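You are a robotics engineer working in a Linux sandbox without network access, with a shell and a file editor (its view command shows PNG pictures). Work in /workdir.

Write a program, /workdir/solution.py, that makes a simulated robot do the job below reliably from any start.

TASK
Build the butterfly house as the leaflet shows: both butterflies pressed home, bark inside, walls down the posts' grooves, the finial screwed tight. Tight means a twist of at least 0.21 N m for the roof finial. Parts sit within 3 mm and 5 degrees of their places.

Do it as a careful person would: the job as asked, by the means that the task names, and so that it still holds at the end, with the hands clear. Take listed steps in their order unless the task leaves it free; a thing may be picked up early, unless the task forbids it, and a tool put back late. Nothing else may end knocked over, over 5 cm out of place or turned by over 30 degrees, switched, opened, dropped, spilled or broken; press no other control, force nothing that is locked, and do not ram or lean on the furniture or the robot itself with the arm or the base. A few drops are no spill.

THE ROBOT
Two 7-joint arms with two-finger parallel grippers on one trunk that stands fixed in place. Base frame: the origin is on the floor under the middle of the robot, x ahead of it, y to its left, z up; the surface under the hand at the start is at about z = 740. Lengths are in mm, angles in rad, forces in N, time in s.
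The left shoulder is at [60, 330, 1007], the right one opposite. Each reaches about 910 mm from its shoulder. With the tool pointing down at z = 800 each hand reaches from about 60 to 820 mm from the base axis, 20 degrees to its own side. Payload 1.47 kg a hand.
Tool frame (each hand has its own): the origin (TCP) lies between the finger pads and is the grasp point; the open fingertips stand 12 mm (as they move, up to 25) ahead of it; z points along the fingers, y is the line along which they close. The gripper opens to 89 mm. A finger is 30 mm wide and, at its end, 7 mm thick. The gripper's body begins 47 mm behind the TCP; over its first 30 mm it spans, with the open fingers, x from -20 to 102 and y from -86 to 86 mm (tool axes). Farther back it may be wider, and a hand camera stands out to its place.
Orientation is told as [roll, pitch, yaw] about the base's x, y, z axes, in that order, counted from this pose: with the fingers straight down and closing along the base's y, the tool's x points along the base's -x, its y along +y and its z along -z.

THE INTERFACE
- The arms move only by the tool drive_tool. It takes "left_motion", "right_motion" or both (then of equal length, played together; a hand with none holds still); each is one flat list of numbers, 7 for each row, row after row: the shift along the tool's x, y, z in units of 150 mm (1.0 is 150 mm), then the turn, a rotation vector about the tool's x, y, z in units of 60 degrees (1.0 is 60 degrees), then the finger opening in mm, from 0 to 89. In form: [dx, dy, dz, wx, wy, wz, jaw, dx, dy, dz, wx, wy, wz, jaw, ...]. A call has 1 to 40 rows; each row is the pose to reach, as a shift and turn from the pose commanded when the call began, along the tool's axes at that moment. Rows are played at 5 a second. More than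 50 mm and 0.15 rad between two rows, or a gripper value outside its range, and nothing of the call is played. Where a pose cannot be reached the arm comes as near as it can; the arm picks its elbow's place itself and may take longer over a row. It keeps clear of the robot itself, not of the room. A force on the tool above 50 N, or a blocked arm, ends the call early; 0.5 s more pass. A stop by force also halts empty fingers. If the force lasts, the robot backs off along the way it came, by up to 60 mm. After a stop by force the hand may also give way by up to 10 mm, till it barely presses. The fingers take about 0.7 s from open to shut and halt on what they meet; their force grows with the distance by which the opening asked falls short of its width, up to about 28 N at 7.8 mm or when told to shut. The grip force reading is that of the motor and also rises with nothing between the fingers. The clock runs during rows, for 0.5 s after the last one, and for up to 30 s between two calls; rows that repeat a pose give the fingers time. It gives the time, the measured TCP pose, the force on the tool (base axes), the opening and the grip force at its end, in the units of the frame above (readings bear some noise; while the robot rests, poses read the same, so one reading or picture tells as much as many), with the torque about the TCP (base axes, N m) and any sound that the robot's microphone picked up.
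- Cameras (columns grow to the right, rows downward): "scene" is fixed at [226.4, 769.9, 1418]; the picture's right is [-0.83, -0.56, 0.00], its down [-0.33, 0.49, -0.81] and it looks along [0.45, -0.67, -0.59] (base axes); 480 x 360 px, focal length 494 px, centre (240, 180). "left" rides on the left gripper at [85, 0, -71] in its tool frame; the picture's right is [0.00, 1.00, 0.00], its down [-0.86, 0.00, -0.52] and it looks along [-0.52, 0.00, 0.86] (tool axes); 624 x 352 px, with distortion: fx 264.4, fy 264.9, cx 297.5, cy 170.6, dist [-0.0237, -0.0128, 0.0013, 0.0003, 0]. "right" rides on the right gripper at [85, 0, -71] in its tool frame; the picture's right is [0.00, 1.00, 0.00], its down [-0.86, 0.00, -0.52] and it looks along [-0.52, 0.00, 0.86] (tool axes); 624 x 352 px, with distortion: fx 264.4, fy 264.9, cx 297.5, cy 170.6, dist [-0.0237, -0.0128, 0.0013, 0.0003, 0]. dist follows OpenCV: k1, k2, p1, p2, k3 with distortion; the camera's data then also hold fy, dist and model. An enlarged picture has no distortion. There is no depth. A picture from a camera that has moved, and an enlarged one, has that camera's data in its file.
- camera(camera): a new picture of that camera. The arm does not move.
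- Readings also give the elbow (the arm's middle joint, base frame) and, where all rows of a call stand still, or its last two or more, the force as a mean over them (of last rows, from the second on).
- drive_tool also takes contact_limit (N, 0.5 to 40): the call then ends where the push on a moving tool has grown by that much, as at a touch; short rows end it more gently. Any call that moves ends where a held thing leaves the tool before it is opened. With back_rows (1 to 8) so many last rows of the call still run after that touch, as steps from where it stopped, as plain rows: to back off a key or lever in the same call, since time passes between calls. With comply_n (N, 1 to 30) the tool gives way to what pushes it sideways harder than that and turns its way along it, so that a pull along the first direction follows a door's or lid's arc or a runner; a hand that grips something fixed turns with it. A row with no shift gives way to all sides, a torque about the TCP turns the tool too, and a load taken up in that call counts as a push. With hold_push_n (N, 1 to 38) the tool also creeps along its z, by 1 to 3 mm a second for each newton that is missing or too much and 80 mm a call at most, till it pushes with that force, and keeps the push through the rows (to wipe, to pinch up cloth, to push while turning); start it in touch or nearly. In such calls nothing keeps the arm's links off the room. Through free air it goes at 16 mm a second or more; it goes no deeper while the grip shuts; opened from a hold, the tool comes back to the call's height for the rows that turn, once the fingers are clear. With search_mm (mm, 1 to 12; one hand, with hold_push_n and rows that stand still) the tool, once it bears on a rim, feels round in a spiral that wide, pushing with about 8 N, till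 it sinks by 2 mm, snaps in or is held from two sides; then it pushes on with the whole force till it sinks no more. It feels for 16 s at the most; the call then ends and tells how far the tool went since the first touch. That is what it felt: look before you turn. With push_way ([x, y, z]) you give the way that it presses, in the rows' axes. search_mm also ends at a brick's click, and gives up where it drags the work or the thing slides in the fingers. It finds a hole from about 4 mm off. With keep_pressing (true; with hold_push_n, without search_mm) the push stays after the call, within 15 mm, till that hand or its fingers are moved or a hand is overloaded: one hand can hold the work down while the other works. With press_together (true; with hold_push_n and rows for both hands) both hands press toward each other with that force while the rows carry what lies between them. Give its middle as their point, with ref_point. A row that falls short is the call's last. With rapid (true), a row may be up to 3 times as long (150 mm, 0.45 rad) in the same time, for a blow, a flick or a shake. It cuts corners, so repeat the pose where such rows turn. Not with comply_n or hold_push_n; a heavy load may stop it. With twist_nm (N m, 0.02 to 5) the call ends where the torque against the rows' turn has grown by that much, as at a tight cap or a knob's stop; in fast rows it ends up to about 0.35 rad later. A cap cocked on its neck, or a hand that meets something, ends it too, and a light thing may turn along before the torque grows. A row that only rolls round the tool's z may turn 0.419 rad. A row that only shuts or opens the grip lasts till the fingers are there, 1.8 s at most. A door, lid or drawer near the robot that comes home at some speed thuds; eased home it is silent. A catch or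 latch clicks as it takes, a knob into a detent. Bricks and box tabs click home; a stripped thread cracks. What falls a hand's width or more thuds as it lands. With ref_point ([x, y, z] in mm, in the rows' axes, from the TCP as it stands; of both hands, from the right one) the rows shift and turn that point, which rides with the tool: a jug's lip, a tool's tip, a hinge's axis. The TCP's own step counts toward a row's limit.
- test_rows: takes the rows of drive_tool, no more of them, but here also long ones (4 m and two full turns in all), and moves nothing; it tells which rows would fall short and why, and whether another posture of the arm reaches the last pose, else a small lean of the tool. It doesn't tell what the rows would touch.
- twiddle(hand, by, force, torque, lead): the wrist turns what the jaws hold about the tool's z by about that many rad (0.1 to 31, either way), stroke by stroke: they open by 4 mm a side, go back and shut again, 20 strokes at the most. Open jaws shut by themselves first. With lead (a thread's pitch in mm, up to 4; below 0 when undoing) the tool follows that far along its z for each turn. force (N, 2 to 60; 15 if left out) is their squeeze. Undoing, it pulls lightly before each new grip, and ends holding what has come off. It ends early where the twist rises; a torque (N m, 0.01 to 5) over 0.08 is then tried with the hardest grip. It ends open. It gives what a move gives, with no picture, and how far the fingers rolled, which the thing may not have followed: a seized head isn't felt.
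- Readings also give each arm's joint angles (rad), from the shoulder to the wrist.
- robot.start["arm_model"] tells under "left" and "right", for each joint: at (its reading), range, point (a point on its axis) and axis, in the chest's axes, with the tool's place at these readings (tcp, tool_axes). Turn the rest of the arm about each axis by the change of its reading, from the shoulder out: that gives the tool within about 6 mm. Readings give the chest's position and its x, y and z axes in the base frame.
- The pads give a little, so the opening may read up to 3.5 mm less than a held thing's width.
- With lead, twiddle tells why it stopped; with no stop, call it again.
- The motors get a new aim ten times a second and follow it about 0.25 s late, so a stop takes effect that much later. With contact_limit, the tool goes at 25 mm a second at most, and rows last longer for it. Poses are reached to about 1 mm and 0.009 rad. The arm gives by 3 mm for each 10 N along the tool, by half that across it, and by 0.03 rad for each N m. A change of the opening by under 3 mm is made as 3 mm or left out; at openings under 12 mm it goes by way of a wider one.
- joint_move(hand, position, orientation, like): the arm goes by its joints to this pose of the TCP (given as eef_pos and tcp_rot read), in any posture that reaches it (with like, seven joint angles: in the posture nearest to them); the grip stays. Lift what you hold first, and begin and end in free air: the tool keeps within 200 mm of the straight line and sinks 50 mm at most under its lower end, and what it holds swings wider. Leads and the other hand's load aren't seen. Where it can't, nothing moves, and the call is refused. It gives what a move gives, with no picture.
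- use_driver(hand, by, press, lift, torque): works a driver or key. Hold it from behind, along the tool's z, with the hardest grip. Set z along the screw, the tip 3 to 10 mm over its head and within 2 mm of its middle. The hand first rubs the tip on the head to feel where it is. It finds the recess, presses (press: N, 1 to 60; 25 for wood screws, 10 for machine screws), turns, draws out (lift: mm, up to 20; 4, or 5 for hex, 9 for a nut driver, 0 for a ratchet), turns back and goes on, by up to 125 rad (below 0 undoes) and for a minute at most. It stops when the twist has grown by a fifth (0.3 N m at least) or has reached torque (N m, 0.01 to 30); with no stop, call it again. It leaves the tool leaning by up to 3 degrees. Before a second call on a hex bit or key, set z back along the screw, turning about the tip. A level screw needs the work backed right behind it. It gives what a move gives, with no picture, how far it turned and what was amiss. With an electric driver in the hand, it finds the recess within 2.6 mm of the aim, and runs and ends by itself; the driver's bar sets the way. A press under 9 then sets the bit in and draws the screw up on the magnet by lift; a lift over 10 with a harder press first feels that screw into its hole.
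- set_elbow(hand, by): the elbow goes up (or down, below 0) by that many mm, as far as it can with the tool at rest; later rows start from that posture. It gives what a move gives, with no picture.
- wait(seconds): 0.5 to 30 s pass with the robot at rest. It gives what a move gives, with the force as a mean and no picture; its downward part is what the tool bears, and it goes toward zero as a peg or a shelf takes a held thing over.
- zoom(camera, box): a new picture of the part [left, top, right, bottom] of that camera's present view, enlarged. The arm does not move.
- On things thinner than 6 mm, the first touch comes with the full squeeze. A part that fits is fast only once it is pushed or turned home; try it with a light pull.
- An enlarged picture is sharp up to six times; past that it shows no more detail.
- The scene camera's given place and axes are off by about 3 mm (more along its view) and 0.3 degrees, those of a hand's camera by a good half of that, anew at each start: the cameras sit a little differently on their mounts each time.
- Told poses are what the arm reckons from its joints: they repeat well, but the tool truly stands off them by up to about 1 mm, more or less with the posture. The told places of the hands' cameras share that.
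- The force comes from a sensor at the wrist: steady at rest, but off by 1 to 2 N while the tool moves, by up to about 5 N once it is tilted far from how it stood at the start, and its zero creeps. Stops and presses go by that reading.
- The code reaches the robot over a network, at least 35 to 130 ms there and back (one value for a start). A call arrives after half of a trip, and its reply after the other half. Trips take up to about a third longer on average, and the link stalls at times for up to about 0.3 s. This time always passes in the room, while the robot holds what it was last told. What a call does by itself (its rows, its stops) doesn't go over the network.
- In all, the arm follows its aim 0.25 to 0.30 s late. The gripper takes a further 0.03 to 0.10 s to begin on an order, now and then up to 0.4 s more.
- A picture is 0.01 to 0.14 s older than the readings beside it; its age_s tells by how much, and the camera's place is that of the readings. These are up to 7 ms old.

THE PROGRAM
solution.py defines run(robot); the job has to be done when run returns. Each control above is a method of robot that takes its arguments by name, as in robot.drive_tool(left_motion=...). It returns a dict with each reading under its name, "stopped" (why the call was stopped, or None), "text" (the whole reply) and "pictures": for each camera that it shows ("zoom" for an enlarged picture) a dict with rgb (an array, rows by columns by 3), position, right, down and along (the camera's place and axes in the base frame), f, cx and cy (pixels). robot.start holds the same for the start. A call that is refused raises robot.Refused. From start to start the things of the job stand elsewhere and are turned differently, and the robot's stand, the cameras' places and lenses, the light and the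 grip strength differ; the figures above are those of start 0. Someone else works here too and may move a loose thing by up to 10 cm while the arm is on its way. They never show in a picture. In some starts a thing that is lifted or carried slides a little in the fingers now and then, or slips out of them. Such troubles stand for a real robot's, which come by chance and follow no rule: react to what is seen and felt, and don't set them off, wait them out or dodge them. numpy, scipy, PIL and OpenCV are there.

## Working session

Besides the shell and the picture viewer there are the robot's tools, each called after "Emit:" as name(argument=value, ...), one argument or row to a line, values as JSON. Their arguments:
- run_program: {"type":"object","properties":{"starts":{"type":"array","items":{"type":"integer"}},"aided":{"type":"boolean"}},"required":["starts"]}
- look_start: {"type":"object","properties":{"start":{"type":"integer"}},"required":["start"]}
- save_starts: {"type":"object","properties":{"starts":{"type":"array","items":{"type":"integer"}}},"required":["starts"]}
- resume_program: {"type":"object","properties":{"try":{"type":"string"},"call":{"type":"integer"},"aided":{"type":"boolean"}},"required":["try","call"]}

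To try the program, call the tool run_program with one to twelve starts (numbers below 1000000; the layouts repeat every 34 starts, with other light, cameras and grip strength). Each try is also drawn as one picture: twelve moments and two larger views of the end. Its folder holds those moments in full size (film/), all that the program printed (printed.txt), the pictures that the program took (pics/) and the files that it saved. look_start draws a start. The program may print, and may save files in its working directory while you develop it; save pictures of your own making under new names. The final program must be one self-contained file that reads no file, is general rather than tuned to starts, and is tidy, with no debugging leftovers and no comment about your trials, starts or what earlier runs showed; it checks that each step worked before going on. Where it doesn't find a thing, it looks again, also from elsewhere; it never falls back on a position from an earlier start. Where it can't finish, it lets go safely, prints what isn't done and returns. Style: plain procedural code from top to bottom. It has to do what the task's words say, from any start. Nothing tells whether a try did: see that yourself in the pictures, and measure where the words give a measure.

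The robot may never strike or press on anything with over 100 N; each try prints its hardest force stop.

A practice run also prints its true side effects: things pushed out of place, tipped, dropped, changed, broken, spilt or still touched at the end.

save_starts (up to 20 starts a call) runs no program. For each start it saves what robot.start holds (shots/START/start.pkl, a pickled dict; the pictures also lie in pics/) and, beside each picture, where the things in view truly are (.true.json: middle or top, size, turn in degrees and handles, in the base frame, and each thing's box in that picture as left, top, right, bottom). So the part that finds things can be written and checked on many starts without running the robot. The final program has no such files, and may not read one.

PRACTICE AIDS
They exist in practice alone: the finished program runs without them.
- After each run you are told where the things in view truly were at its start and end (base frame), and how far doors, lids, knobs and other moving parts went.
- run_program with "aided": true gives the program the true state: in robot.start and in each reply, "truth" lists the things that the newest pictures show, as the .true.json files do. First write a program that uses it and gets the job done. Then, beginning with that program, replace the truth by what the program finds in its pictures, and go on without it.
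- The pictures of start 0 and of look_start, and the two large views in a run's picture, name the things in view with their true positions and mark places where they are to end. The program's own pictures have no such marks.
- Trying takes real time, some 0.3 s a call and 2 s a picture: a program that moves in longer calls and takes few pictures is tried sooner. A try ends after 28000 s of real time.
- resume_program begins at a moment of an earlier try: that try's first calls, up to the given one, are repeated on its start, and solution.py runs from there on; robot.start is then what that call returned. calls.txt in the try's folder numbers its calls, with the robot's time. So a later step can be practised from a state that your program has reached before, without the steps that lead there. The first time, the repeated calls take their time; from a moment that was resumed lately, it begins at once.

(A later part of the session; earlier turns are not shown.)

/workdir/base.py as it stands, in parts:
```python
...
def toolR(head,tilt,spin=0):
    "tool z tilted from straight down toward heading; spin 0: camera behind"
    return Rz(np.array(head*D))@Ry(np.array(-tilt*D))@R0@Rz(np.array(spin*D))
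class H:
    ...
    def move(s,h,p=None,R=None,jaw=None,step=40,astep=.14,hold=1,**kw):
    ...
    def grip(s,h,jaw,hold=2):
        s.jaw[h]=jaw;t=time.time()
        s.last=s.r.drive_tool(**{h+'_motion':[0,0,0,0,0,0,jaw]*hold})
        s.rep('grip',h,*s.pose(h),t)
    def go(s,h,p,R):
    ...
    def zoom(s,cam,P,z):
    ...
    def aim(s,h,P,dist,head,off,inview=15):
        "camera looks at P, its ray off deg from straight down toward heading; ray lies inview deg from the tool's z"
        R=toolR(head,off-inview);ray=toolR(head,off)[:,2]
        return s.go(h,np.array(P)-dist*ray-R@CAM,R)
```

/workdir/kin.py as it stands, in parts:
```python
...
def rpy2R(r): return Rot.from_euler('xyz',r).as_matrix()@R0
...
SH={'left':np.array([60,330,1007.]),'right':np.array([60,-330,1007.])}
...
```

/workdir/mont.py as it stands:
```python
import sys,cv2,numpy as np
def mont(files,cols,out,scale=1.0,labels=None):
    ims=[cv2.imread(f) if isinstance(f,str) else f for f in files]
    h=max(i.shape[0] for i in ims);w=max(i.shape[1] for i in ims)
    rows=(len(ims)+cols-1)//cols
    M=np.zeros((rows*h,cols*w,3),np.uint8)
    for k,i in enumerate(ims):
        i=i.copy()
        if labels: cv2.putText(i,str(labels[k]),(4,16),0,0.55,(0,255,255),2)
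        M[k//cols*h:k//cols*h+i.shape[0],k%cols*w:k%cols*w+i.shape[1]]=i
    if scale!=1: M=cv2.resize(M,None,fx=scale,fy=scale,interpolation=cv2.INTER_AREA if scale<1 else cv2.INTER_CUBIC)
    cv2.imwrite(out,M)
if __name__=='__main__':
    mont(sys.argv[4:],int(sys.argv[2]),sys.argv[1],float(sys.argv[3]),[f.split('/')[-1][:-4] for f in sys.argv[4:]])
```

View /workdir/tmp/a.png

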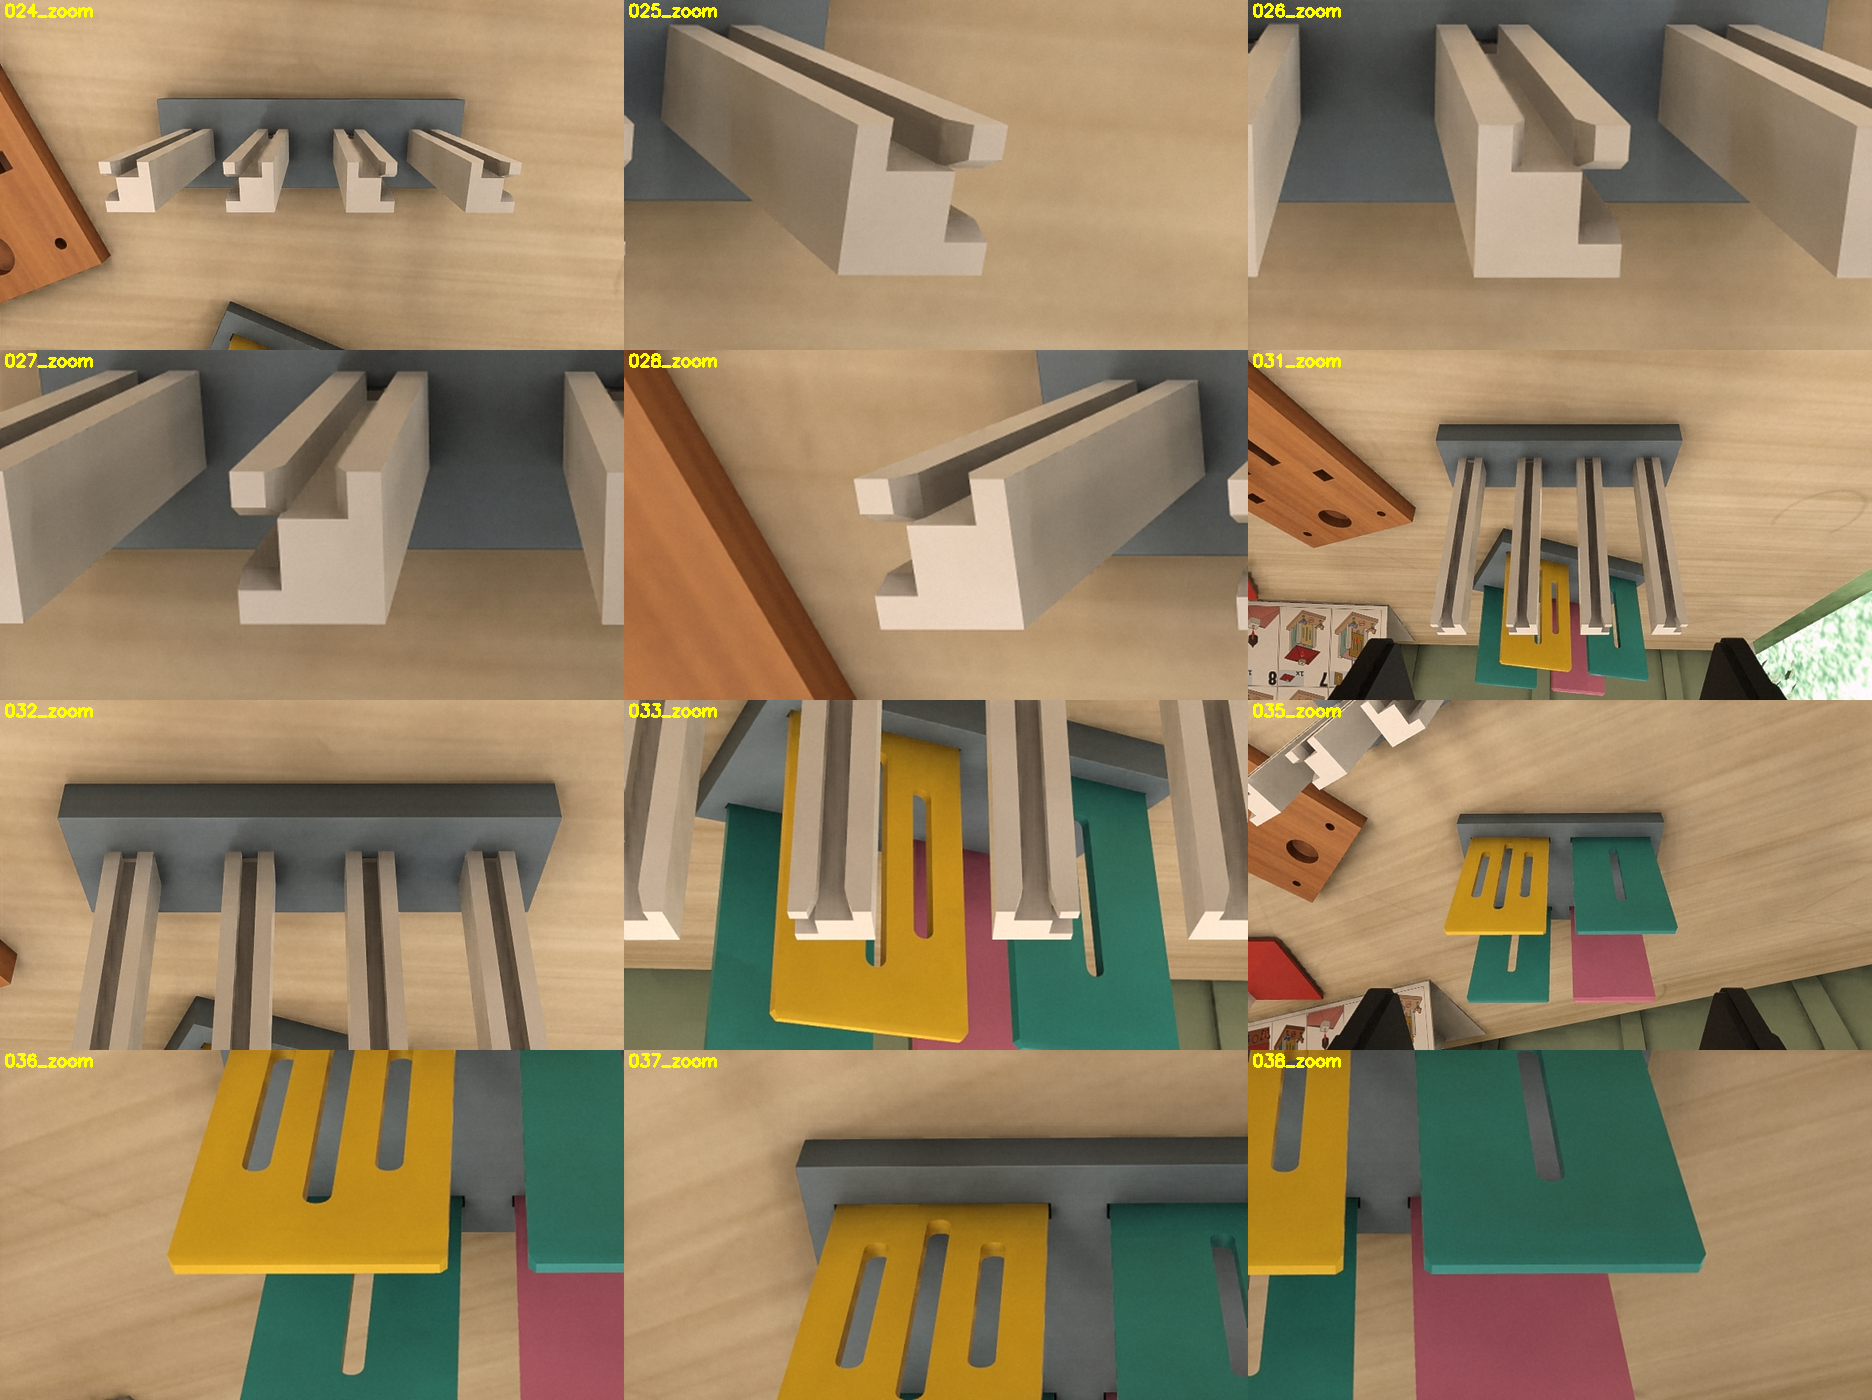

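View /workdir/tmp/b.png

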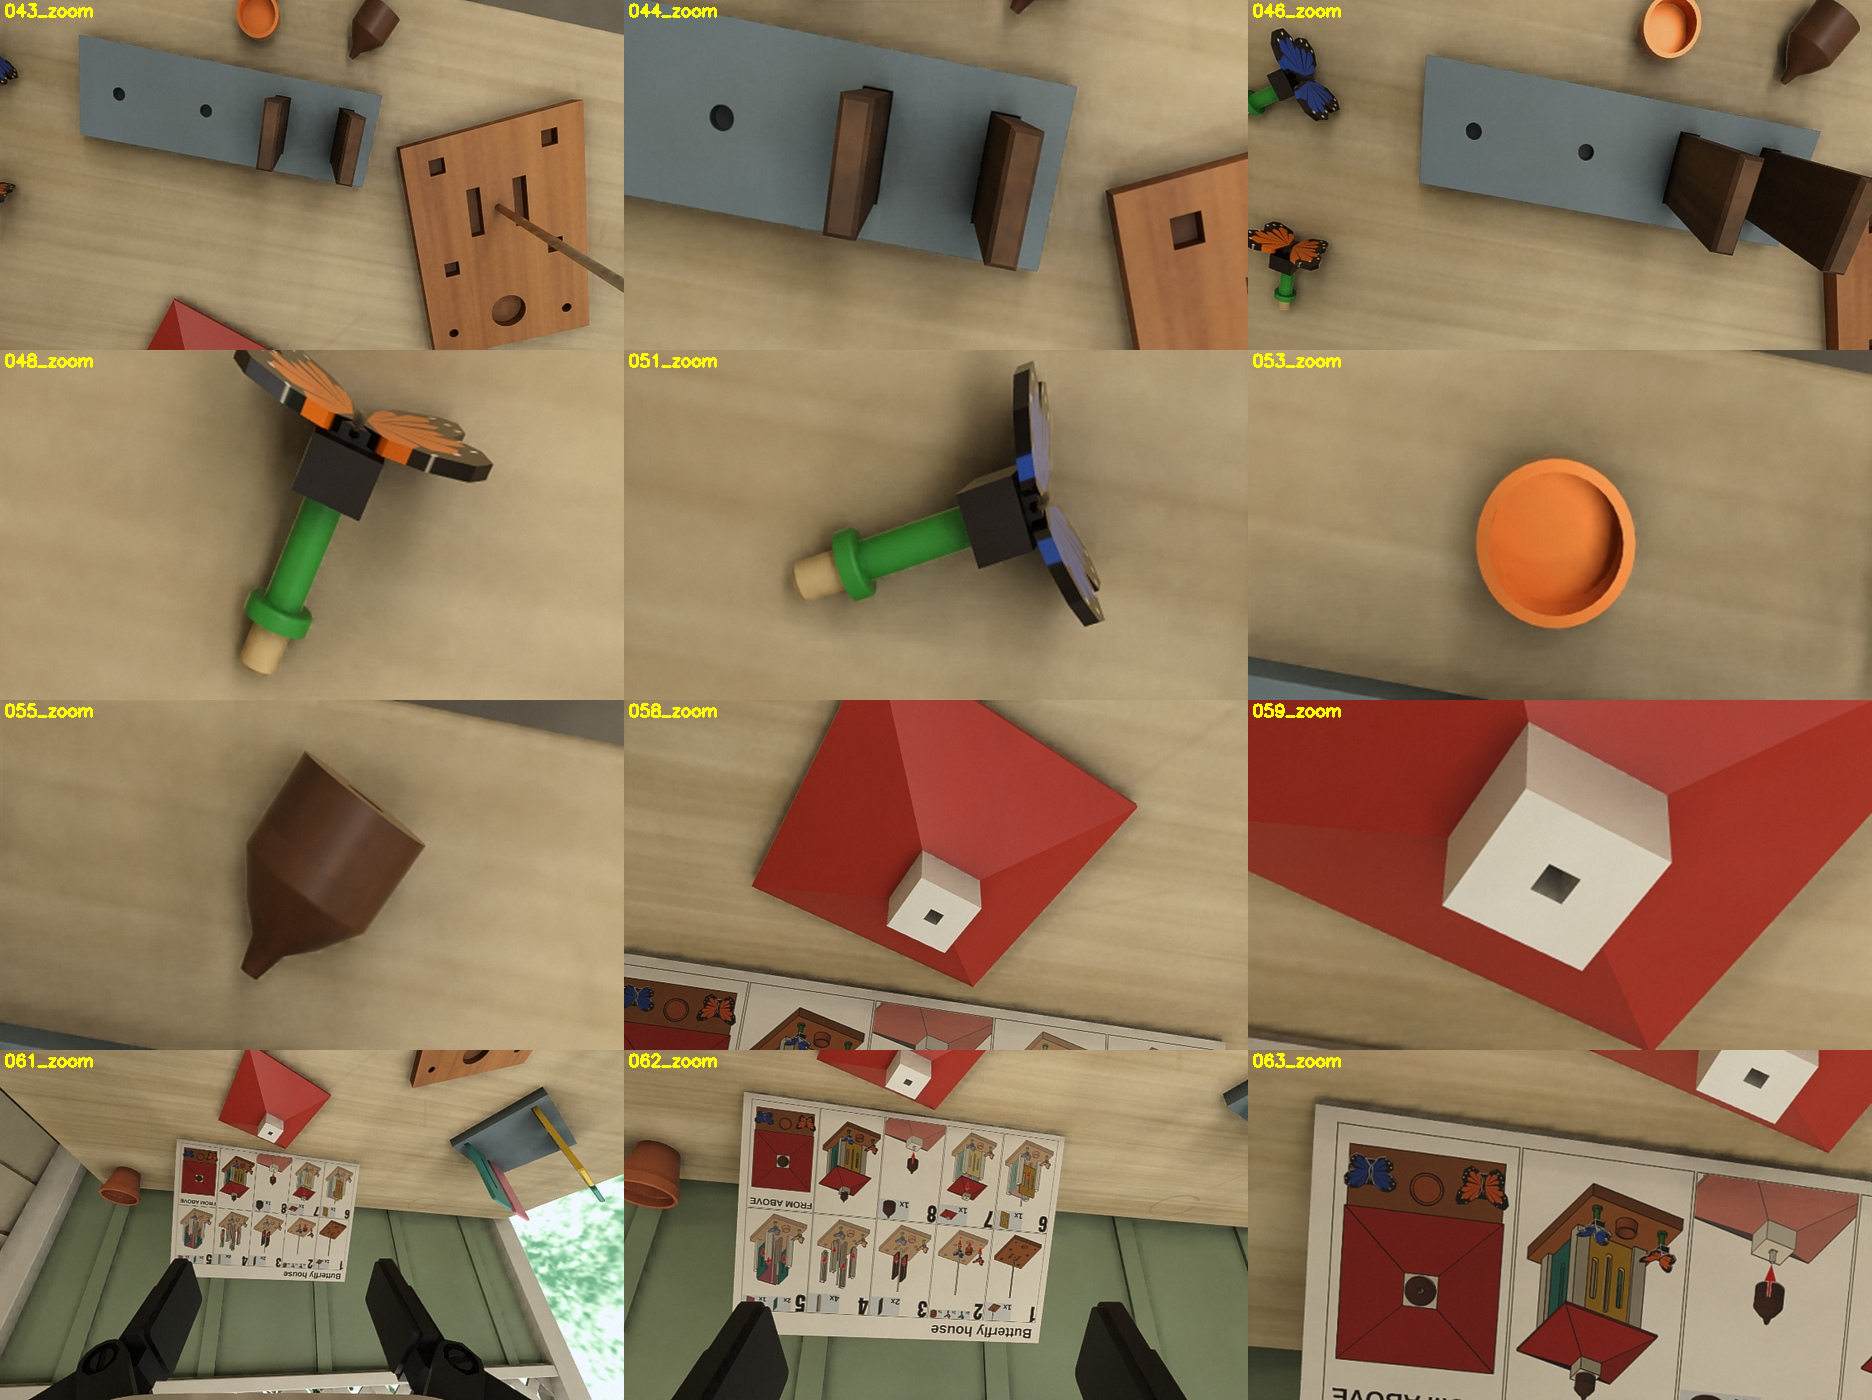

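```bash
cd /workdir; cat >> base.py <<'E'
import builtins
_log=open('log.txt','a',buffering=1) if 'runs' in os.getcwd() else sys.stdout
def print(*a,**k): builtins.print(*a,file=_log,**k)
E
cat > solution.py <<'E'
import sys; sys.path.insert(0,'/workdir')
from base import *
def run(robot):
    h=H(robot)
    h.move('left',[400,450,1080])
    P=np.array([400,-120,1000.])
    h.go('right',P,toolR(90,0))
    h.aim('left',P+[0,0,60],480,-90,88,25)
    h.zoom('left',P+[0,0,110],1.5)
    for j in(89,60,30,10,0):
        h.grip('right',j,4);h.zoom('left',P+[0,0,25],5)
    h.grip('right',89,4)
    h.go('right',P,toolR(180,0))
    h.zoom('left',P+[0,0,110],1.5)
    h.zoom('left',P+[0,0,110],3)
    for j in(89,0):
        h.grip('right',j,4);h.zoom('left',P+[0,0,25],5)
    h.go('right',P,toolR(-90,0))
    h.grip('right',89,4)
    h.zoom('left',P+[0,0,110],3)
    robot.camera(camera='scene')
    for j in(89,60,30,10,0):
        h.grip('right',j,4);robot.camera(camera='right')
    h.zoom('right',P,4)
    h.grip('right',89,4)
    h.go('right',[380,-330,1080],toolR(0,0))
    # post
    h.grip('left',38,3)
    R=toolR(4,0)
    h.go('left',[541,271,1000],R)
    h.move('left',[541,271,950],R)
    robot.camera(camera='left')
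    h.move('left',[541,271,905],R,contact_limit=5)
    h.grip('left',0,2)
    h.move('left',[541,271,965],R)
    robot.camera(camera='left')
    h.zoom('left',[541,271,820],6)
    h.zoom('left',[541,271,880],2)
    h.move('left',[541,271,1100],R)
    h.move('left',[420,200,1100],R)
    h.aim('right',[420,200,1000],400,90,90,25)
    h.zoom('right',[420,200,1020],2.5)
    h.zoom('right',[420,200,955],6)
    h.zoom('right',[420,200,1095],6)
    h.move('left',[420,200,1100],toolR(49,0))
    h.zoom('right',[420,200,955],6)
    h.move('left',[420,200,1100],R)
    h.move('left',[541,271,1100],R)
    h.move('left',[541,271,925],R)
    h.move('left',[541,271,900],R,contact_limit=5)
    h.grip('left',38,3)
    h.move('left',[541,271,1100],R)
E
```

```text
(no output)
```

Emit:
run_program(
  starts=[0],
  aided=true,
)

```text
start 0: the program ran to its end; ended at 78 s after 63 calls; force stops 0; side effects: none; picture: runs/007_start0/film.png
truly, at the start (base frame, mm): butterfly house floor middle [570.0, 90.0, 862.0], turned 115.0 degrees; grooved corner post middle [531.0, 421.0, 829.0], turned 94.0 degrees; grooved corner post middle [534.0, 371.0, 829.0], turned 94.0 degrees; grooved corner post middle [538.0, 321.0, 829.0], turned -176.0 degrees; grooved corner post middle [541.0, 271.0, 829.0], turned -176.0 degrees; plain back wall middle [828.0, 392.0, 821.0], turned -112.0 degrees; one-slot side wall middle [735.0, 429.0, 821.0], turned -112.0 degrees; one-slot side wall middle [790.0, 295.0, 821.0], turned -112.0 degrees; three-slot front wall middle [697.0, 332.0, 821.0], turned -112.0 degrees; bark strip middle [510.0, -65.0, 810.0], turned -90.0 degrees; bark strip middle [510.0, -115.0, 810.0], turned -90.0 degrees; butterfly house roof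 middle [773.0, -149.0, 774.0], turned -22.0 degrees; copper nectar cup middle [440.0, -141.0, 754.0], turned 152.0 degrees; roof finial middle [436.0, -60.0, 754.0], turned -103.0 degrees; orange stem butterfly middle [624.0, -358.0, 752.0], turned -104.0 degrees; blue stem butterfly middle [510.0, -359.0, 752.0], turned -152.0 degrees
truly, at the end (base frame, mm): butterfly house floor middle [570.0, 90.0, 862.0], turned 115.0 degrees; grooved corner post middle [531.0, 421.0, 829.0], turned 94.0 degrees; grooved corner post middle [534.0, 371.0, 829.0], turned 94.0 degrees; grooved corner post middle [538.0, 321.0, 829.0], turned -176.0 degrees; grooved corner post middle [541.0, 271.0, 829.0], turned -176.0 degrees; plain back wall middle [828.0, 392.0, 821.0], turned -112.0 degrees; one-slot side wall middle [735.0, 429.0, 821.0], turned -112.0 degrees; one-slot side wall middle [790.0, 295.0, 821.0], turned -112.0 degrees; three-slot front wall middle [697.0, 332.0, 821.0], turned -112.0 degrees; bark strip middle [510.0, -65.0, 810.0], turned -90.0 degrees; bark strip middle [510.0, -115.0, 810.0], turned -90.0 degrees; butterfly house roof middle [773.0, -149.0, 774.0], turned -22.0 degrees; copper nectar cup middle [440.0, -141.0, 754.0], turned 152.0 degrees; roof finial middle [436.0, -60.0, 754.0], turned -103.0 degrees; orange stem butterfly middle [624.0, -358.0, 752.0], turned -104.0 degrees; blue stem butterfly middle [510.0, -359.0, 752.0], turned -152.0 degrees
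```

```bash
cd /workdir; R=runs/007_start0; grep -v -e like -e ^zoom $R/log.txt | sed 's/ q \[[^]]*\]//' | cut -c1-170; F=($(ls $R/pics/*.png | grep -v /000_)); echo ${#F[@]}; python3 mont.py tmp/a.png 3 1 ${F[@]:0:12};  python3 mont.py tmp/b.png 3 1 ${F[@]:12:15}
```

```text
move l [ 400.  450. 1080.] err [-0.3  0.9  0.3] [ 0.1 -0.1  0. ] None F [0.2, -0.1, -0.1] gap 88.8 0.0 t 2.0 real 1.7 []
go r [ 400. -120. 1000.] err [-0.1  0.6 -0.5] [ 0.   0.1 -0.1] None F [-0.2, 0.0, 0.2] gap 88.8 0.1 t 6.0 real 3.6 []
go l [ 400.   257.9 1120.3] err [-0.3 -0.2  0.2] [-0.1 -0.1  0.1] None F [-0.3, -0.4, 0.3] gap 88.8 0.1 t 10.4 real 4.3 []
grip r [ 400.2 -119.7  999.6] err [0. 0. 0.] [0. 0. 0.] None F [-0.1, 0.2, 0.2] gap 88.8 0.0 t 11.8 real 1.2 []
grip r [ 400.2 -119.7  999.6] err [0. 0. 0.] [0. 0. 0.] None F [-0.1, 0.3, 0.3] gap 60.1 0.0 t 13.7 real 1.4 []
grip r [ 400.2 -119.7  999.6] err [0. 0. 0.] [0. 0. 0.] None F [0.0, 0.3, 0.2] gap 30.0 0.1 t 15.6 real 1.7 []
grip r [ 400.2 -119.7  999.6] err [0. 0. 0.] [0. 0. 0.] None F [0.0, 0.3, 0.2] gap 9.9 0.1 t 17.2 real 1.3 []
grip r [ 400.2 -119.7  999.6] err [0. 0. 0.] [0. 0. 0.] None F [0.0, 0.3, 0.1] gap 0.0 22.6 t 18.8 real 1.5 []
grip r [ 400.2 -119.7  999.6] err [0. 0. 0.] [0. 0. 0.] None F [-0.1, 0.2, 0.1] gap 88.8 0.1 t 20.9 real 1.9 []
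go r [ 400. -120. 1000.] err [-0.1  0.6 -0.3] [ 0.1 -0.1 -0. ] None F [0.1, 0.0, 0.1] gap 88.8 0.1 t 23.4 real 2.3 []
grip r [ 399.8 -119.5  999.6] err [0. 0. 0.] [0. 0. 0.] None F [0.0, 0.0, 0.1] gap 88.8 0.1 t 24.9 real 1.3 []
grip r [ 399.8 -119.5  999.6] err [0. 0. 0.] [0. 0. 0.] None F [-0.1, 0.0, 0.1] gap 0.0 22.5 t 26.9 real 1.8 []
go r [ 400. -120. 1000.] err [-0.4  0.3 -0.3] [0.1 0.1 0. ] None F [0.1, -0.3, 0.3] gap 0.0 23.0 t 31.0 real 4.5 []
grip r [ 399.7 -119.6  999.8] err [0. 0. 0.] [0. 0. 0.] None F [0.0, -0.1, 0.4] gap 88.8 0.0 t 33.0 real 1.9 []
grip r [ 399.7 -119.6  999.8] err [0. 0. 0.] [0. 0. 0.] None F [0.0, -0.1, 0.3] gap 88.8 0.1 t 34.5 real 1.3 []
grip r [ 399.7 -119.6  999.8] err [0. 0. 0.] [0. 0. 0.] None F [0.1, -0.1, 0.3] gap 59.7 0.0 t 36.1 real 1.5 []
grip r [ 399.7 -119.6  999.8] err [0. 0. 0.] [0. 0. 0.] None F [0.0, -0.1, 0.3] gap 29.7 0.2 t 38.0 real 1.6 []
grip r [ 399.7 -119.6  999.8] err [0. 0. 0.] [0. 0. 0.] None F [0.0, 0.0, 0.3] gap 9.6 0.1 t 39.6 real 1.5 []
grip r [ 399.7 -119.6  999.8] err [0. 0. 0.] [0. 0. 0.] None F [0.0, 0.0, 0.4] gap 0.0 22.7 t 41.2 real 1.7 []
grip r [ 399.7 -119.6  999.8] err [0. 0. 0.] [0. 0. 0.] None F [0.0, 0.0, 0.2] gap 88.8 0.0 t 43.3 real 1.8 []
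go r [ 380. -330. 1080.] err [-0.2 -0.1 -0.3] [-0.3 -0.   0.1] None F [0.1, 0.2, 0.0] gap 88.8 0.0 t 46.3 real 2.8 []
grip l [ 399.9  257.9 1120.5] err [0. 0. 0.] [0. 0. 0.] None F [-0.2, -0.6, 0.4] gap 38.0 0.0 t 47.9 real 1.8 []
go l [ 541.  271. 1000.] err [-0.7 -0.6  0.2] [-0.3  0.  -0. ] None F [0.3, -0.3, 0.2] gap 38.0 0.0 t 51.6 real 3.5 []
move l [541. 271. 950.] err [ 0.2  0.8 -0.6] [ 0.4  0.1 -0.1] None F [0.2, -0.2, -0.2] gap 38.0 0.0 t 52.8 real 1.4 []
move l [541. 271. 905.] err [ 0.2 -1.   0.7] [ 0.2 -0.2 -0. ] None F [0.0, -0.2, 0.1] gap 38.0 0.1 t 55.4 real 2.3 []
grip l [541.  270.2 905.6] err [0. 0. 0.] [0. 0. 0.] None F [0.2, -0.2, 0.5] gap 20.1 27.9 t 56.8 real 2.2 []
move l [541. 271. 965.] err [0.3 0.4 0. ] [ 0.2 -0.1 -0. ] None F [0.1, -0.6, -0.3] gap 20.1 28.0 t 57.9 real 2.4 []
move l [ 541.  271. 1100.] err [ 0.  -0.3  0.2] [ 0.2 -0.1 -0. ] None F [0.3, -0.4, -0.3] gap 20.1 27.8 t 59.7 real 2.7 []
move l [ 420.  200. 1100.] err [-0.1  1.2 -0.3] [-0.2  0.2 -0. ] None F [0.3, -0.4, -0.1] gap 20.1 27.1 t 61.3 real 2.7 []
go r [ 420.   -99.7 1047. ] err [-0.3  0.  -0.2] [ 0.2  0.1 -0.1] None F [-0.3, -1.4, -2.0] gap 88.8 0.0 t 65.2 real 6.6 []
move l [ 420.  200. 1100.] err [-0.5  0.2  0. ] [ 0.  -0.1  0.3] None F [-0.1, -0.4, -0.2] gap 20.1 28.2 t 67.4 real 3.7 []
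move l [ 420.  200. 1100.] err [ 0.2 -0.4  0.8] [-0.  -0.2 -0.2] None F [0.1, -0.4, -0.2] gap 20.1 27.4 t 69.4 real 3.1 []
move l [ 541.  271. 1100.] err [-0.2 -0.4 -1.3] [ 0.   0.1 -0.1] None F [0.2, -0.2, -0.2] gap 20.1 28.2 t 71.0 real 2.6 []
move l [541. 271. 925.] err [-0.4  0.1 -0.5] [0.1 0.2 0.3] None F [0.2, -0.4, -0.4] gap 20.1 27.8 t 72.8 real 3.2 []
move l [541. 271. 900.] err [ 0.2 -0.6  5.7] [-0.2 -0.2 -0. ] stopped in row 2 (left hand): the force on the tool changed by as much as was asked; the commanded pose now 
grip l [541.2 270.6 905.7] err [0. 0. 0.] [0. 0. 0.] None F [0.0, -0.2, 0.2] gap 38.0 0.0 t 75.9 real 2.4 []
move l [ 541.  271. 1100.] err [ 0.3  0.6 -0.7] [-0.1 -0.2 -0. ] None F [0.2, -0.3, 0.0] gap 38.0 0.0 t 77.7 real 1.8 []
26
```

View /workdir/tmp/a.png

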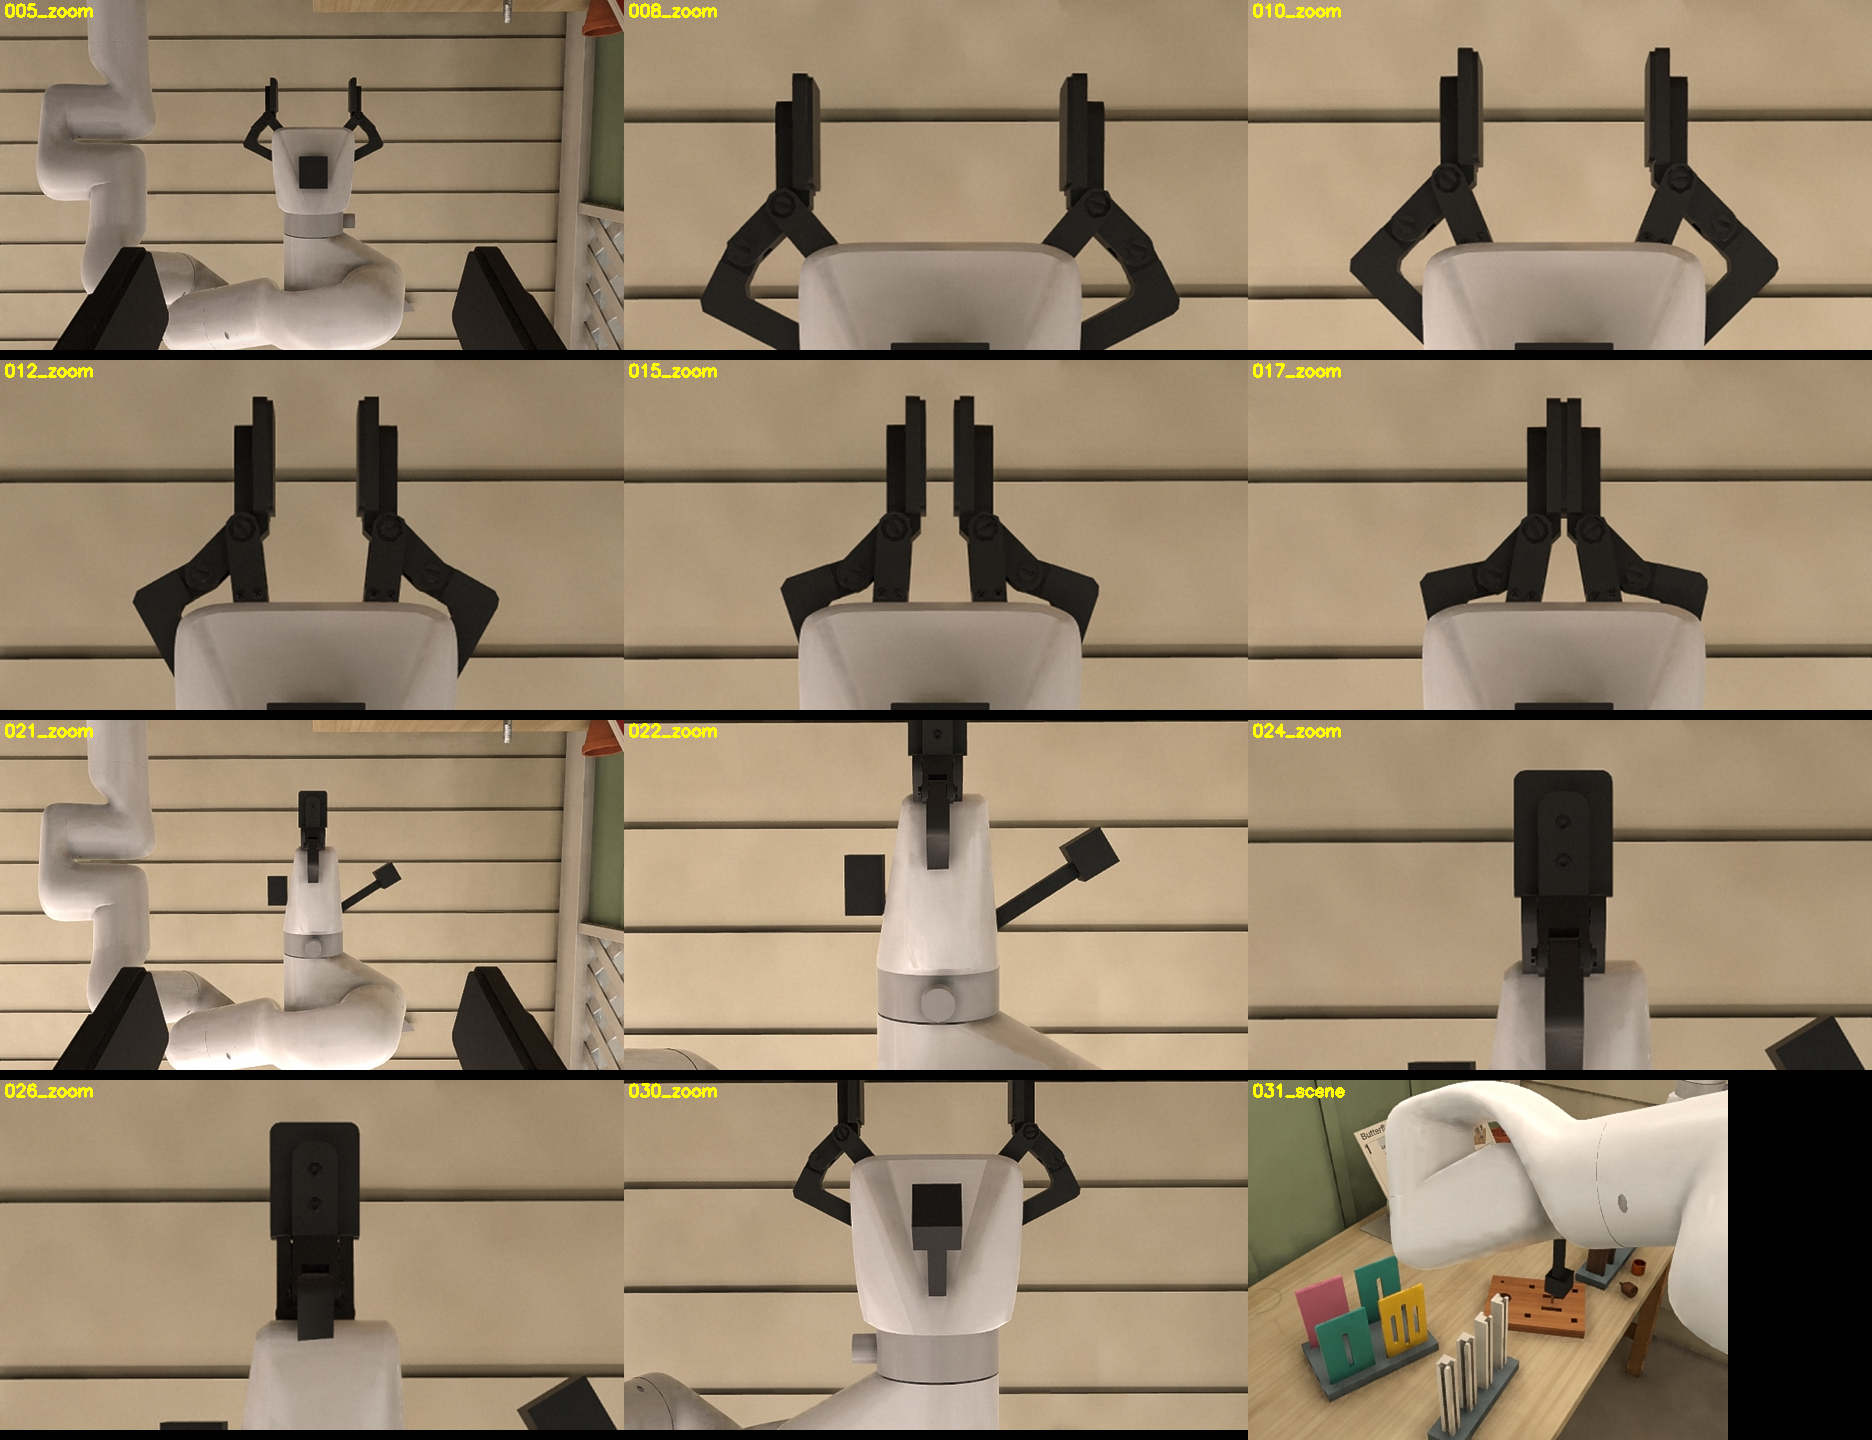

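View /workdir/tmp/b.png

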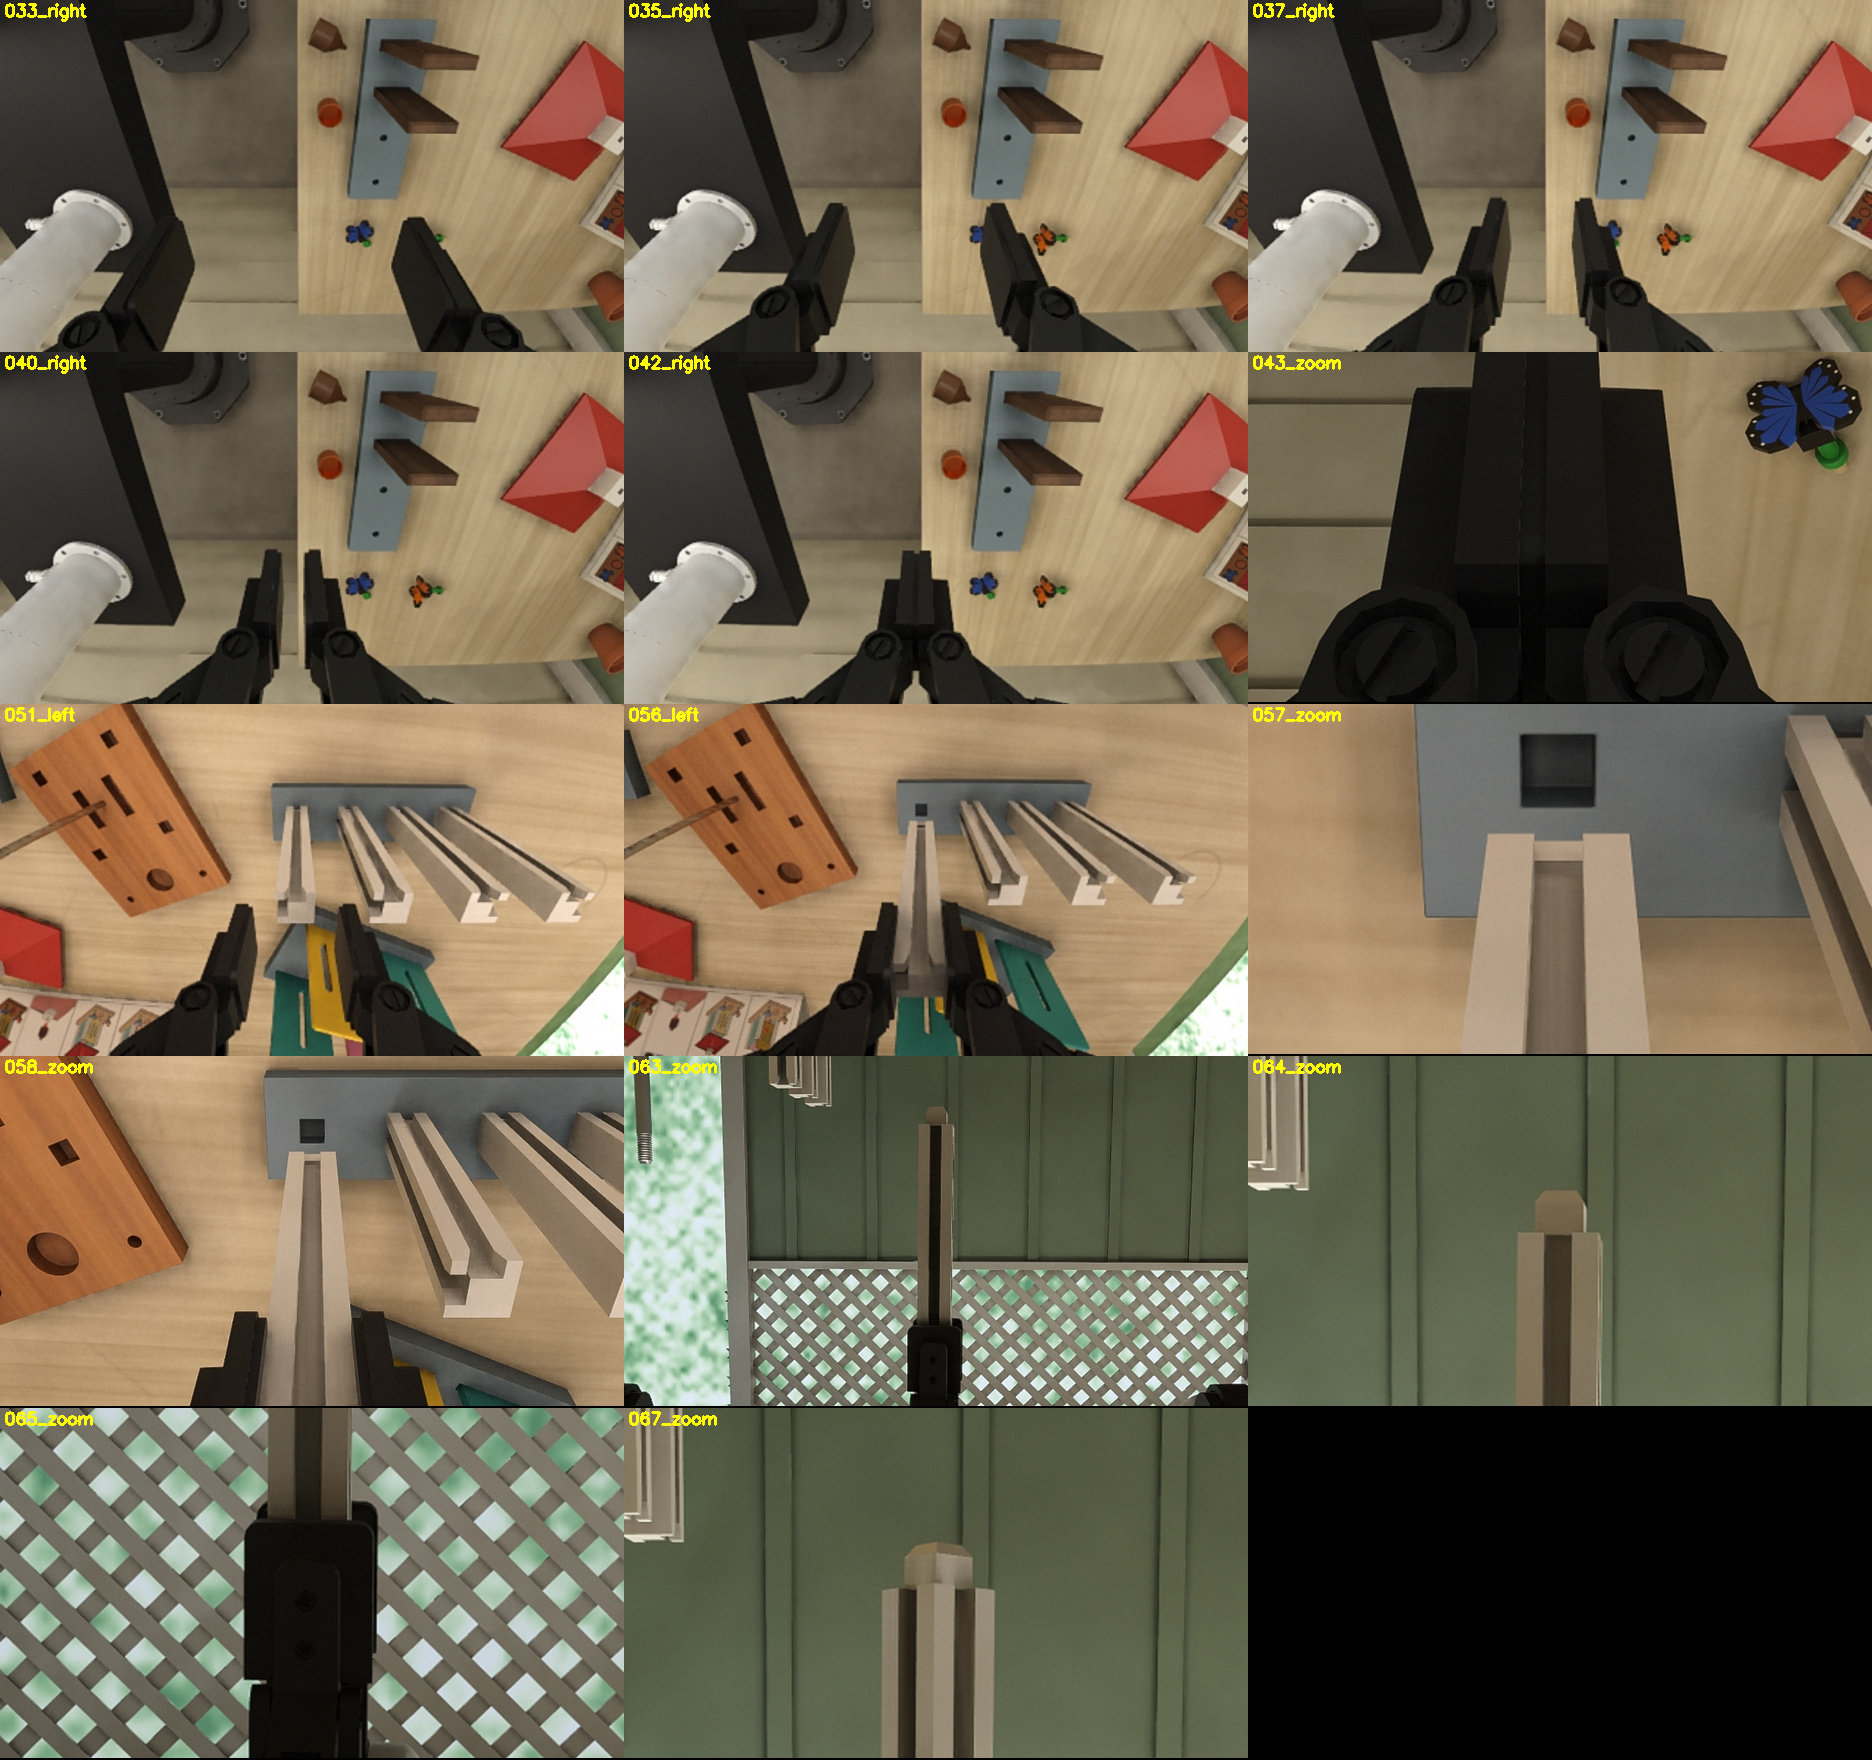

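```bash
cd /workdir
grep -h "stopped in" runs/007_start0/log.txt | cut -c60-330
cat > ortho.py <<'E'
import cv2,json,numpy as np,sys
def load(f):
    c=json.load(open(f+'.json'));c={k:(np.array(v) if isinstance(v,list) else v) for k,v in c.items()}
    c['rgb']=cv2.imread(f+'.png')[...,::-1].copy();return c
def proj(c,P):
    d=(P-c['position'])@np.array([c['right'],c['down'],c['along']]).T
    return d[...,:2]/d[...,2:]*c['f']+[c['cx']-.5,c['cy']-.5]
def ortho(f,o,u,v,ru,rv,s=4,g=10):
    c=load(f);o,u,v=map(np.array,(o,u,v))
    a=np.arange(ru[0],ru[1],1/s);b=np.arange(rv[1],rv[0],-1/s)
    P=o+a[None,:,None]*u+b[:,None,None]*v;m=proj(c,P).astype(np.float32)
    im=cv2.remap(c['rgb'][...,::-1],m[...,0],m[...,1],cv2.INTER_CUBIC);ov=im.copy()
    for x in range(int(np.ceil(ru[0]/g))*g,int(ru[1]),g):
        i=int(round((x-ru[0])*s));cv2.line(ov,(i,0),(i,len(b)),(255,255,0),1);cv2.putText(im,str(x),(i+1,10),0,.33,(0,255,255),1)
    for y in range(int(np.ceil(rv[0]/g))*g,int(rv[1]),g):
        i=int(round((rv[1]-y)*s));cv2.line(ov,(0,i),(len(a),i),(255,255,0),1);cv2.putText(im,str(y),(0,i-1),0,.33,(0,255,255),1)
    return cv2.addWeighted(im,.75,ov,.25,0)
def uv(a):
    a=np.radians(a);return np.array([np.cos(a),np.sin(a),0]),np.array([-np.sin(a),np.cos(a),0])
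E
python3 -c "
from ortho import *
from mont import mont
import pickle
from kin import *
for s in range(0,34,6):
    st=pickle.load(open(f'shots/{s}/start.pkl','rb'))
    for h in SH:
        c=st['pictures'][h];R=rpy2R(st[h+'_tcp_rot']);print(s,h,np.round(R.T@(c['position']-st[h+'_eef_pos']),1),np.round(R.T@c['along'],3),c['f'],c['fy'],c['cx'],c['cy'],c['dist'],c['rgb'].shape)
P='runs/006_start0/pics/'
Z=np.array([0,0,1.])
a=ortho(P+'011_zoom',[570,90,760],*uv(115),(-80,80),(-105,105),4)
b=ortho(P+'027_zoom',[538,321,910],*uv(-176),(-20,20),(-20,20),15,5)
u,v=uv(-112)
c=ortho(P+'035_zoom',[697,332,821]+v*-3,u,Z,(-60,60),(-90,90),4)
mont([a,b,c],3,'tmp/a.png')
"
```

```text
 ] stopped in row 2 (left hand): the force on the tool changed by as much as was asked; the commanded pose now lies on the row's line, as far along as the tool got F [0.0, -0.2, 1.2] gap 20.1 28.1 t 74.5 real 3.1 q [ 2.05 -0.4  -1.83  2.07 -0.46  1.02 -2.61] [('stopped i
0 left [ 85.2   0.1 -70.5] [-0.517 -0.002  0.856] 264.4 264.9 297.5 170.6 [-0.0237 -0.0128  0.0013  0.0003  0.    ] (352, 624, 3)
0 right [ 85.5   1.  -70.8] [-0.519 -0.001  0.855] 264.4 264.9 297.5 170.6 [-0.0237 -0.0128  0.0013  0.0003  0.    ] (352, 624, 3)
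6 left [ 85.1   0.  -70.3] [-0.517 -0.001  0.856] 264.4 264.9 297.5 170.6 [-0.0237 -0.0128  0.0013  0.0003  0.    ] (352, 624, 3)
6 right [ 86.   -0.5 -70.6] [-0.517 -0.     0.856] 264.4 264.9 297.5 170.6 [-0.0237 -0.0128  0.0013  0.0003  0.    ] (352, 624, 3)
12 left [ 85.1  -0.2 -70.4] [-0.515 -0.001  0.857] 264.4 264.9 297.5 170.6 [-0.0237 -0.0128  0.0013  0.0003  0.    ] (352, 624, 3)
12 right [ 84.6  -0.7 -70.7] [-0.516 -0.     0.857] 264.4 264.9 297.5 170.6 [-0.0237 -0.0128  0.0013  0.0003  0.    ] (352, 624, 3)
18 left [ 85.2   0.  -70.2] [-0.518 -0.001  0.855] 264.4 264.9 297.5 170.6 [-0.0237 -0.0128  0.0013  0.0003  0.    ] (352, 624, 3)
18 right [ 85.9  -0.  -70.5] [-0.518  0.     0.856] 264.4 264.9 297.5 170.6 [-0.0237 -0.0128  0.0013  0.0003  0.    ] (352, 624, 3)
24 left [ 84.9  -0.1 -70.3] [-0.517  0.     0.856] 264.4 264.9 297.5 170.6 [-0.0237 -0.0128  0.0013  0.0003  0.    ] (352, 624, 3)
24 right [ 84.2  -1.  -70.3] [-0.519  0.003  0.855] 264.4 264.9 297.5 170.6 [-0.0237 -0.0128  0.0013  0.0003  0.    ] (352, 624, 3)
30 left [ 85.2  -0.2 -70.4] [-0.517 -0.001  0.856] 264.4 264.9 297.5 170.6 [-0.0237 -0.0128  0.0013  0.0003  0.    ] (352, 624, 3)
30 right [ 85.    0.9 -70.6] [-0.516  0.     0.857] 264.4 264.9 297.5 170.6 [-0.0237 -0.0128  0.0013  0.0003  0.    ] (352, 624, 3)
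```

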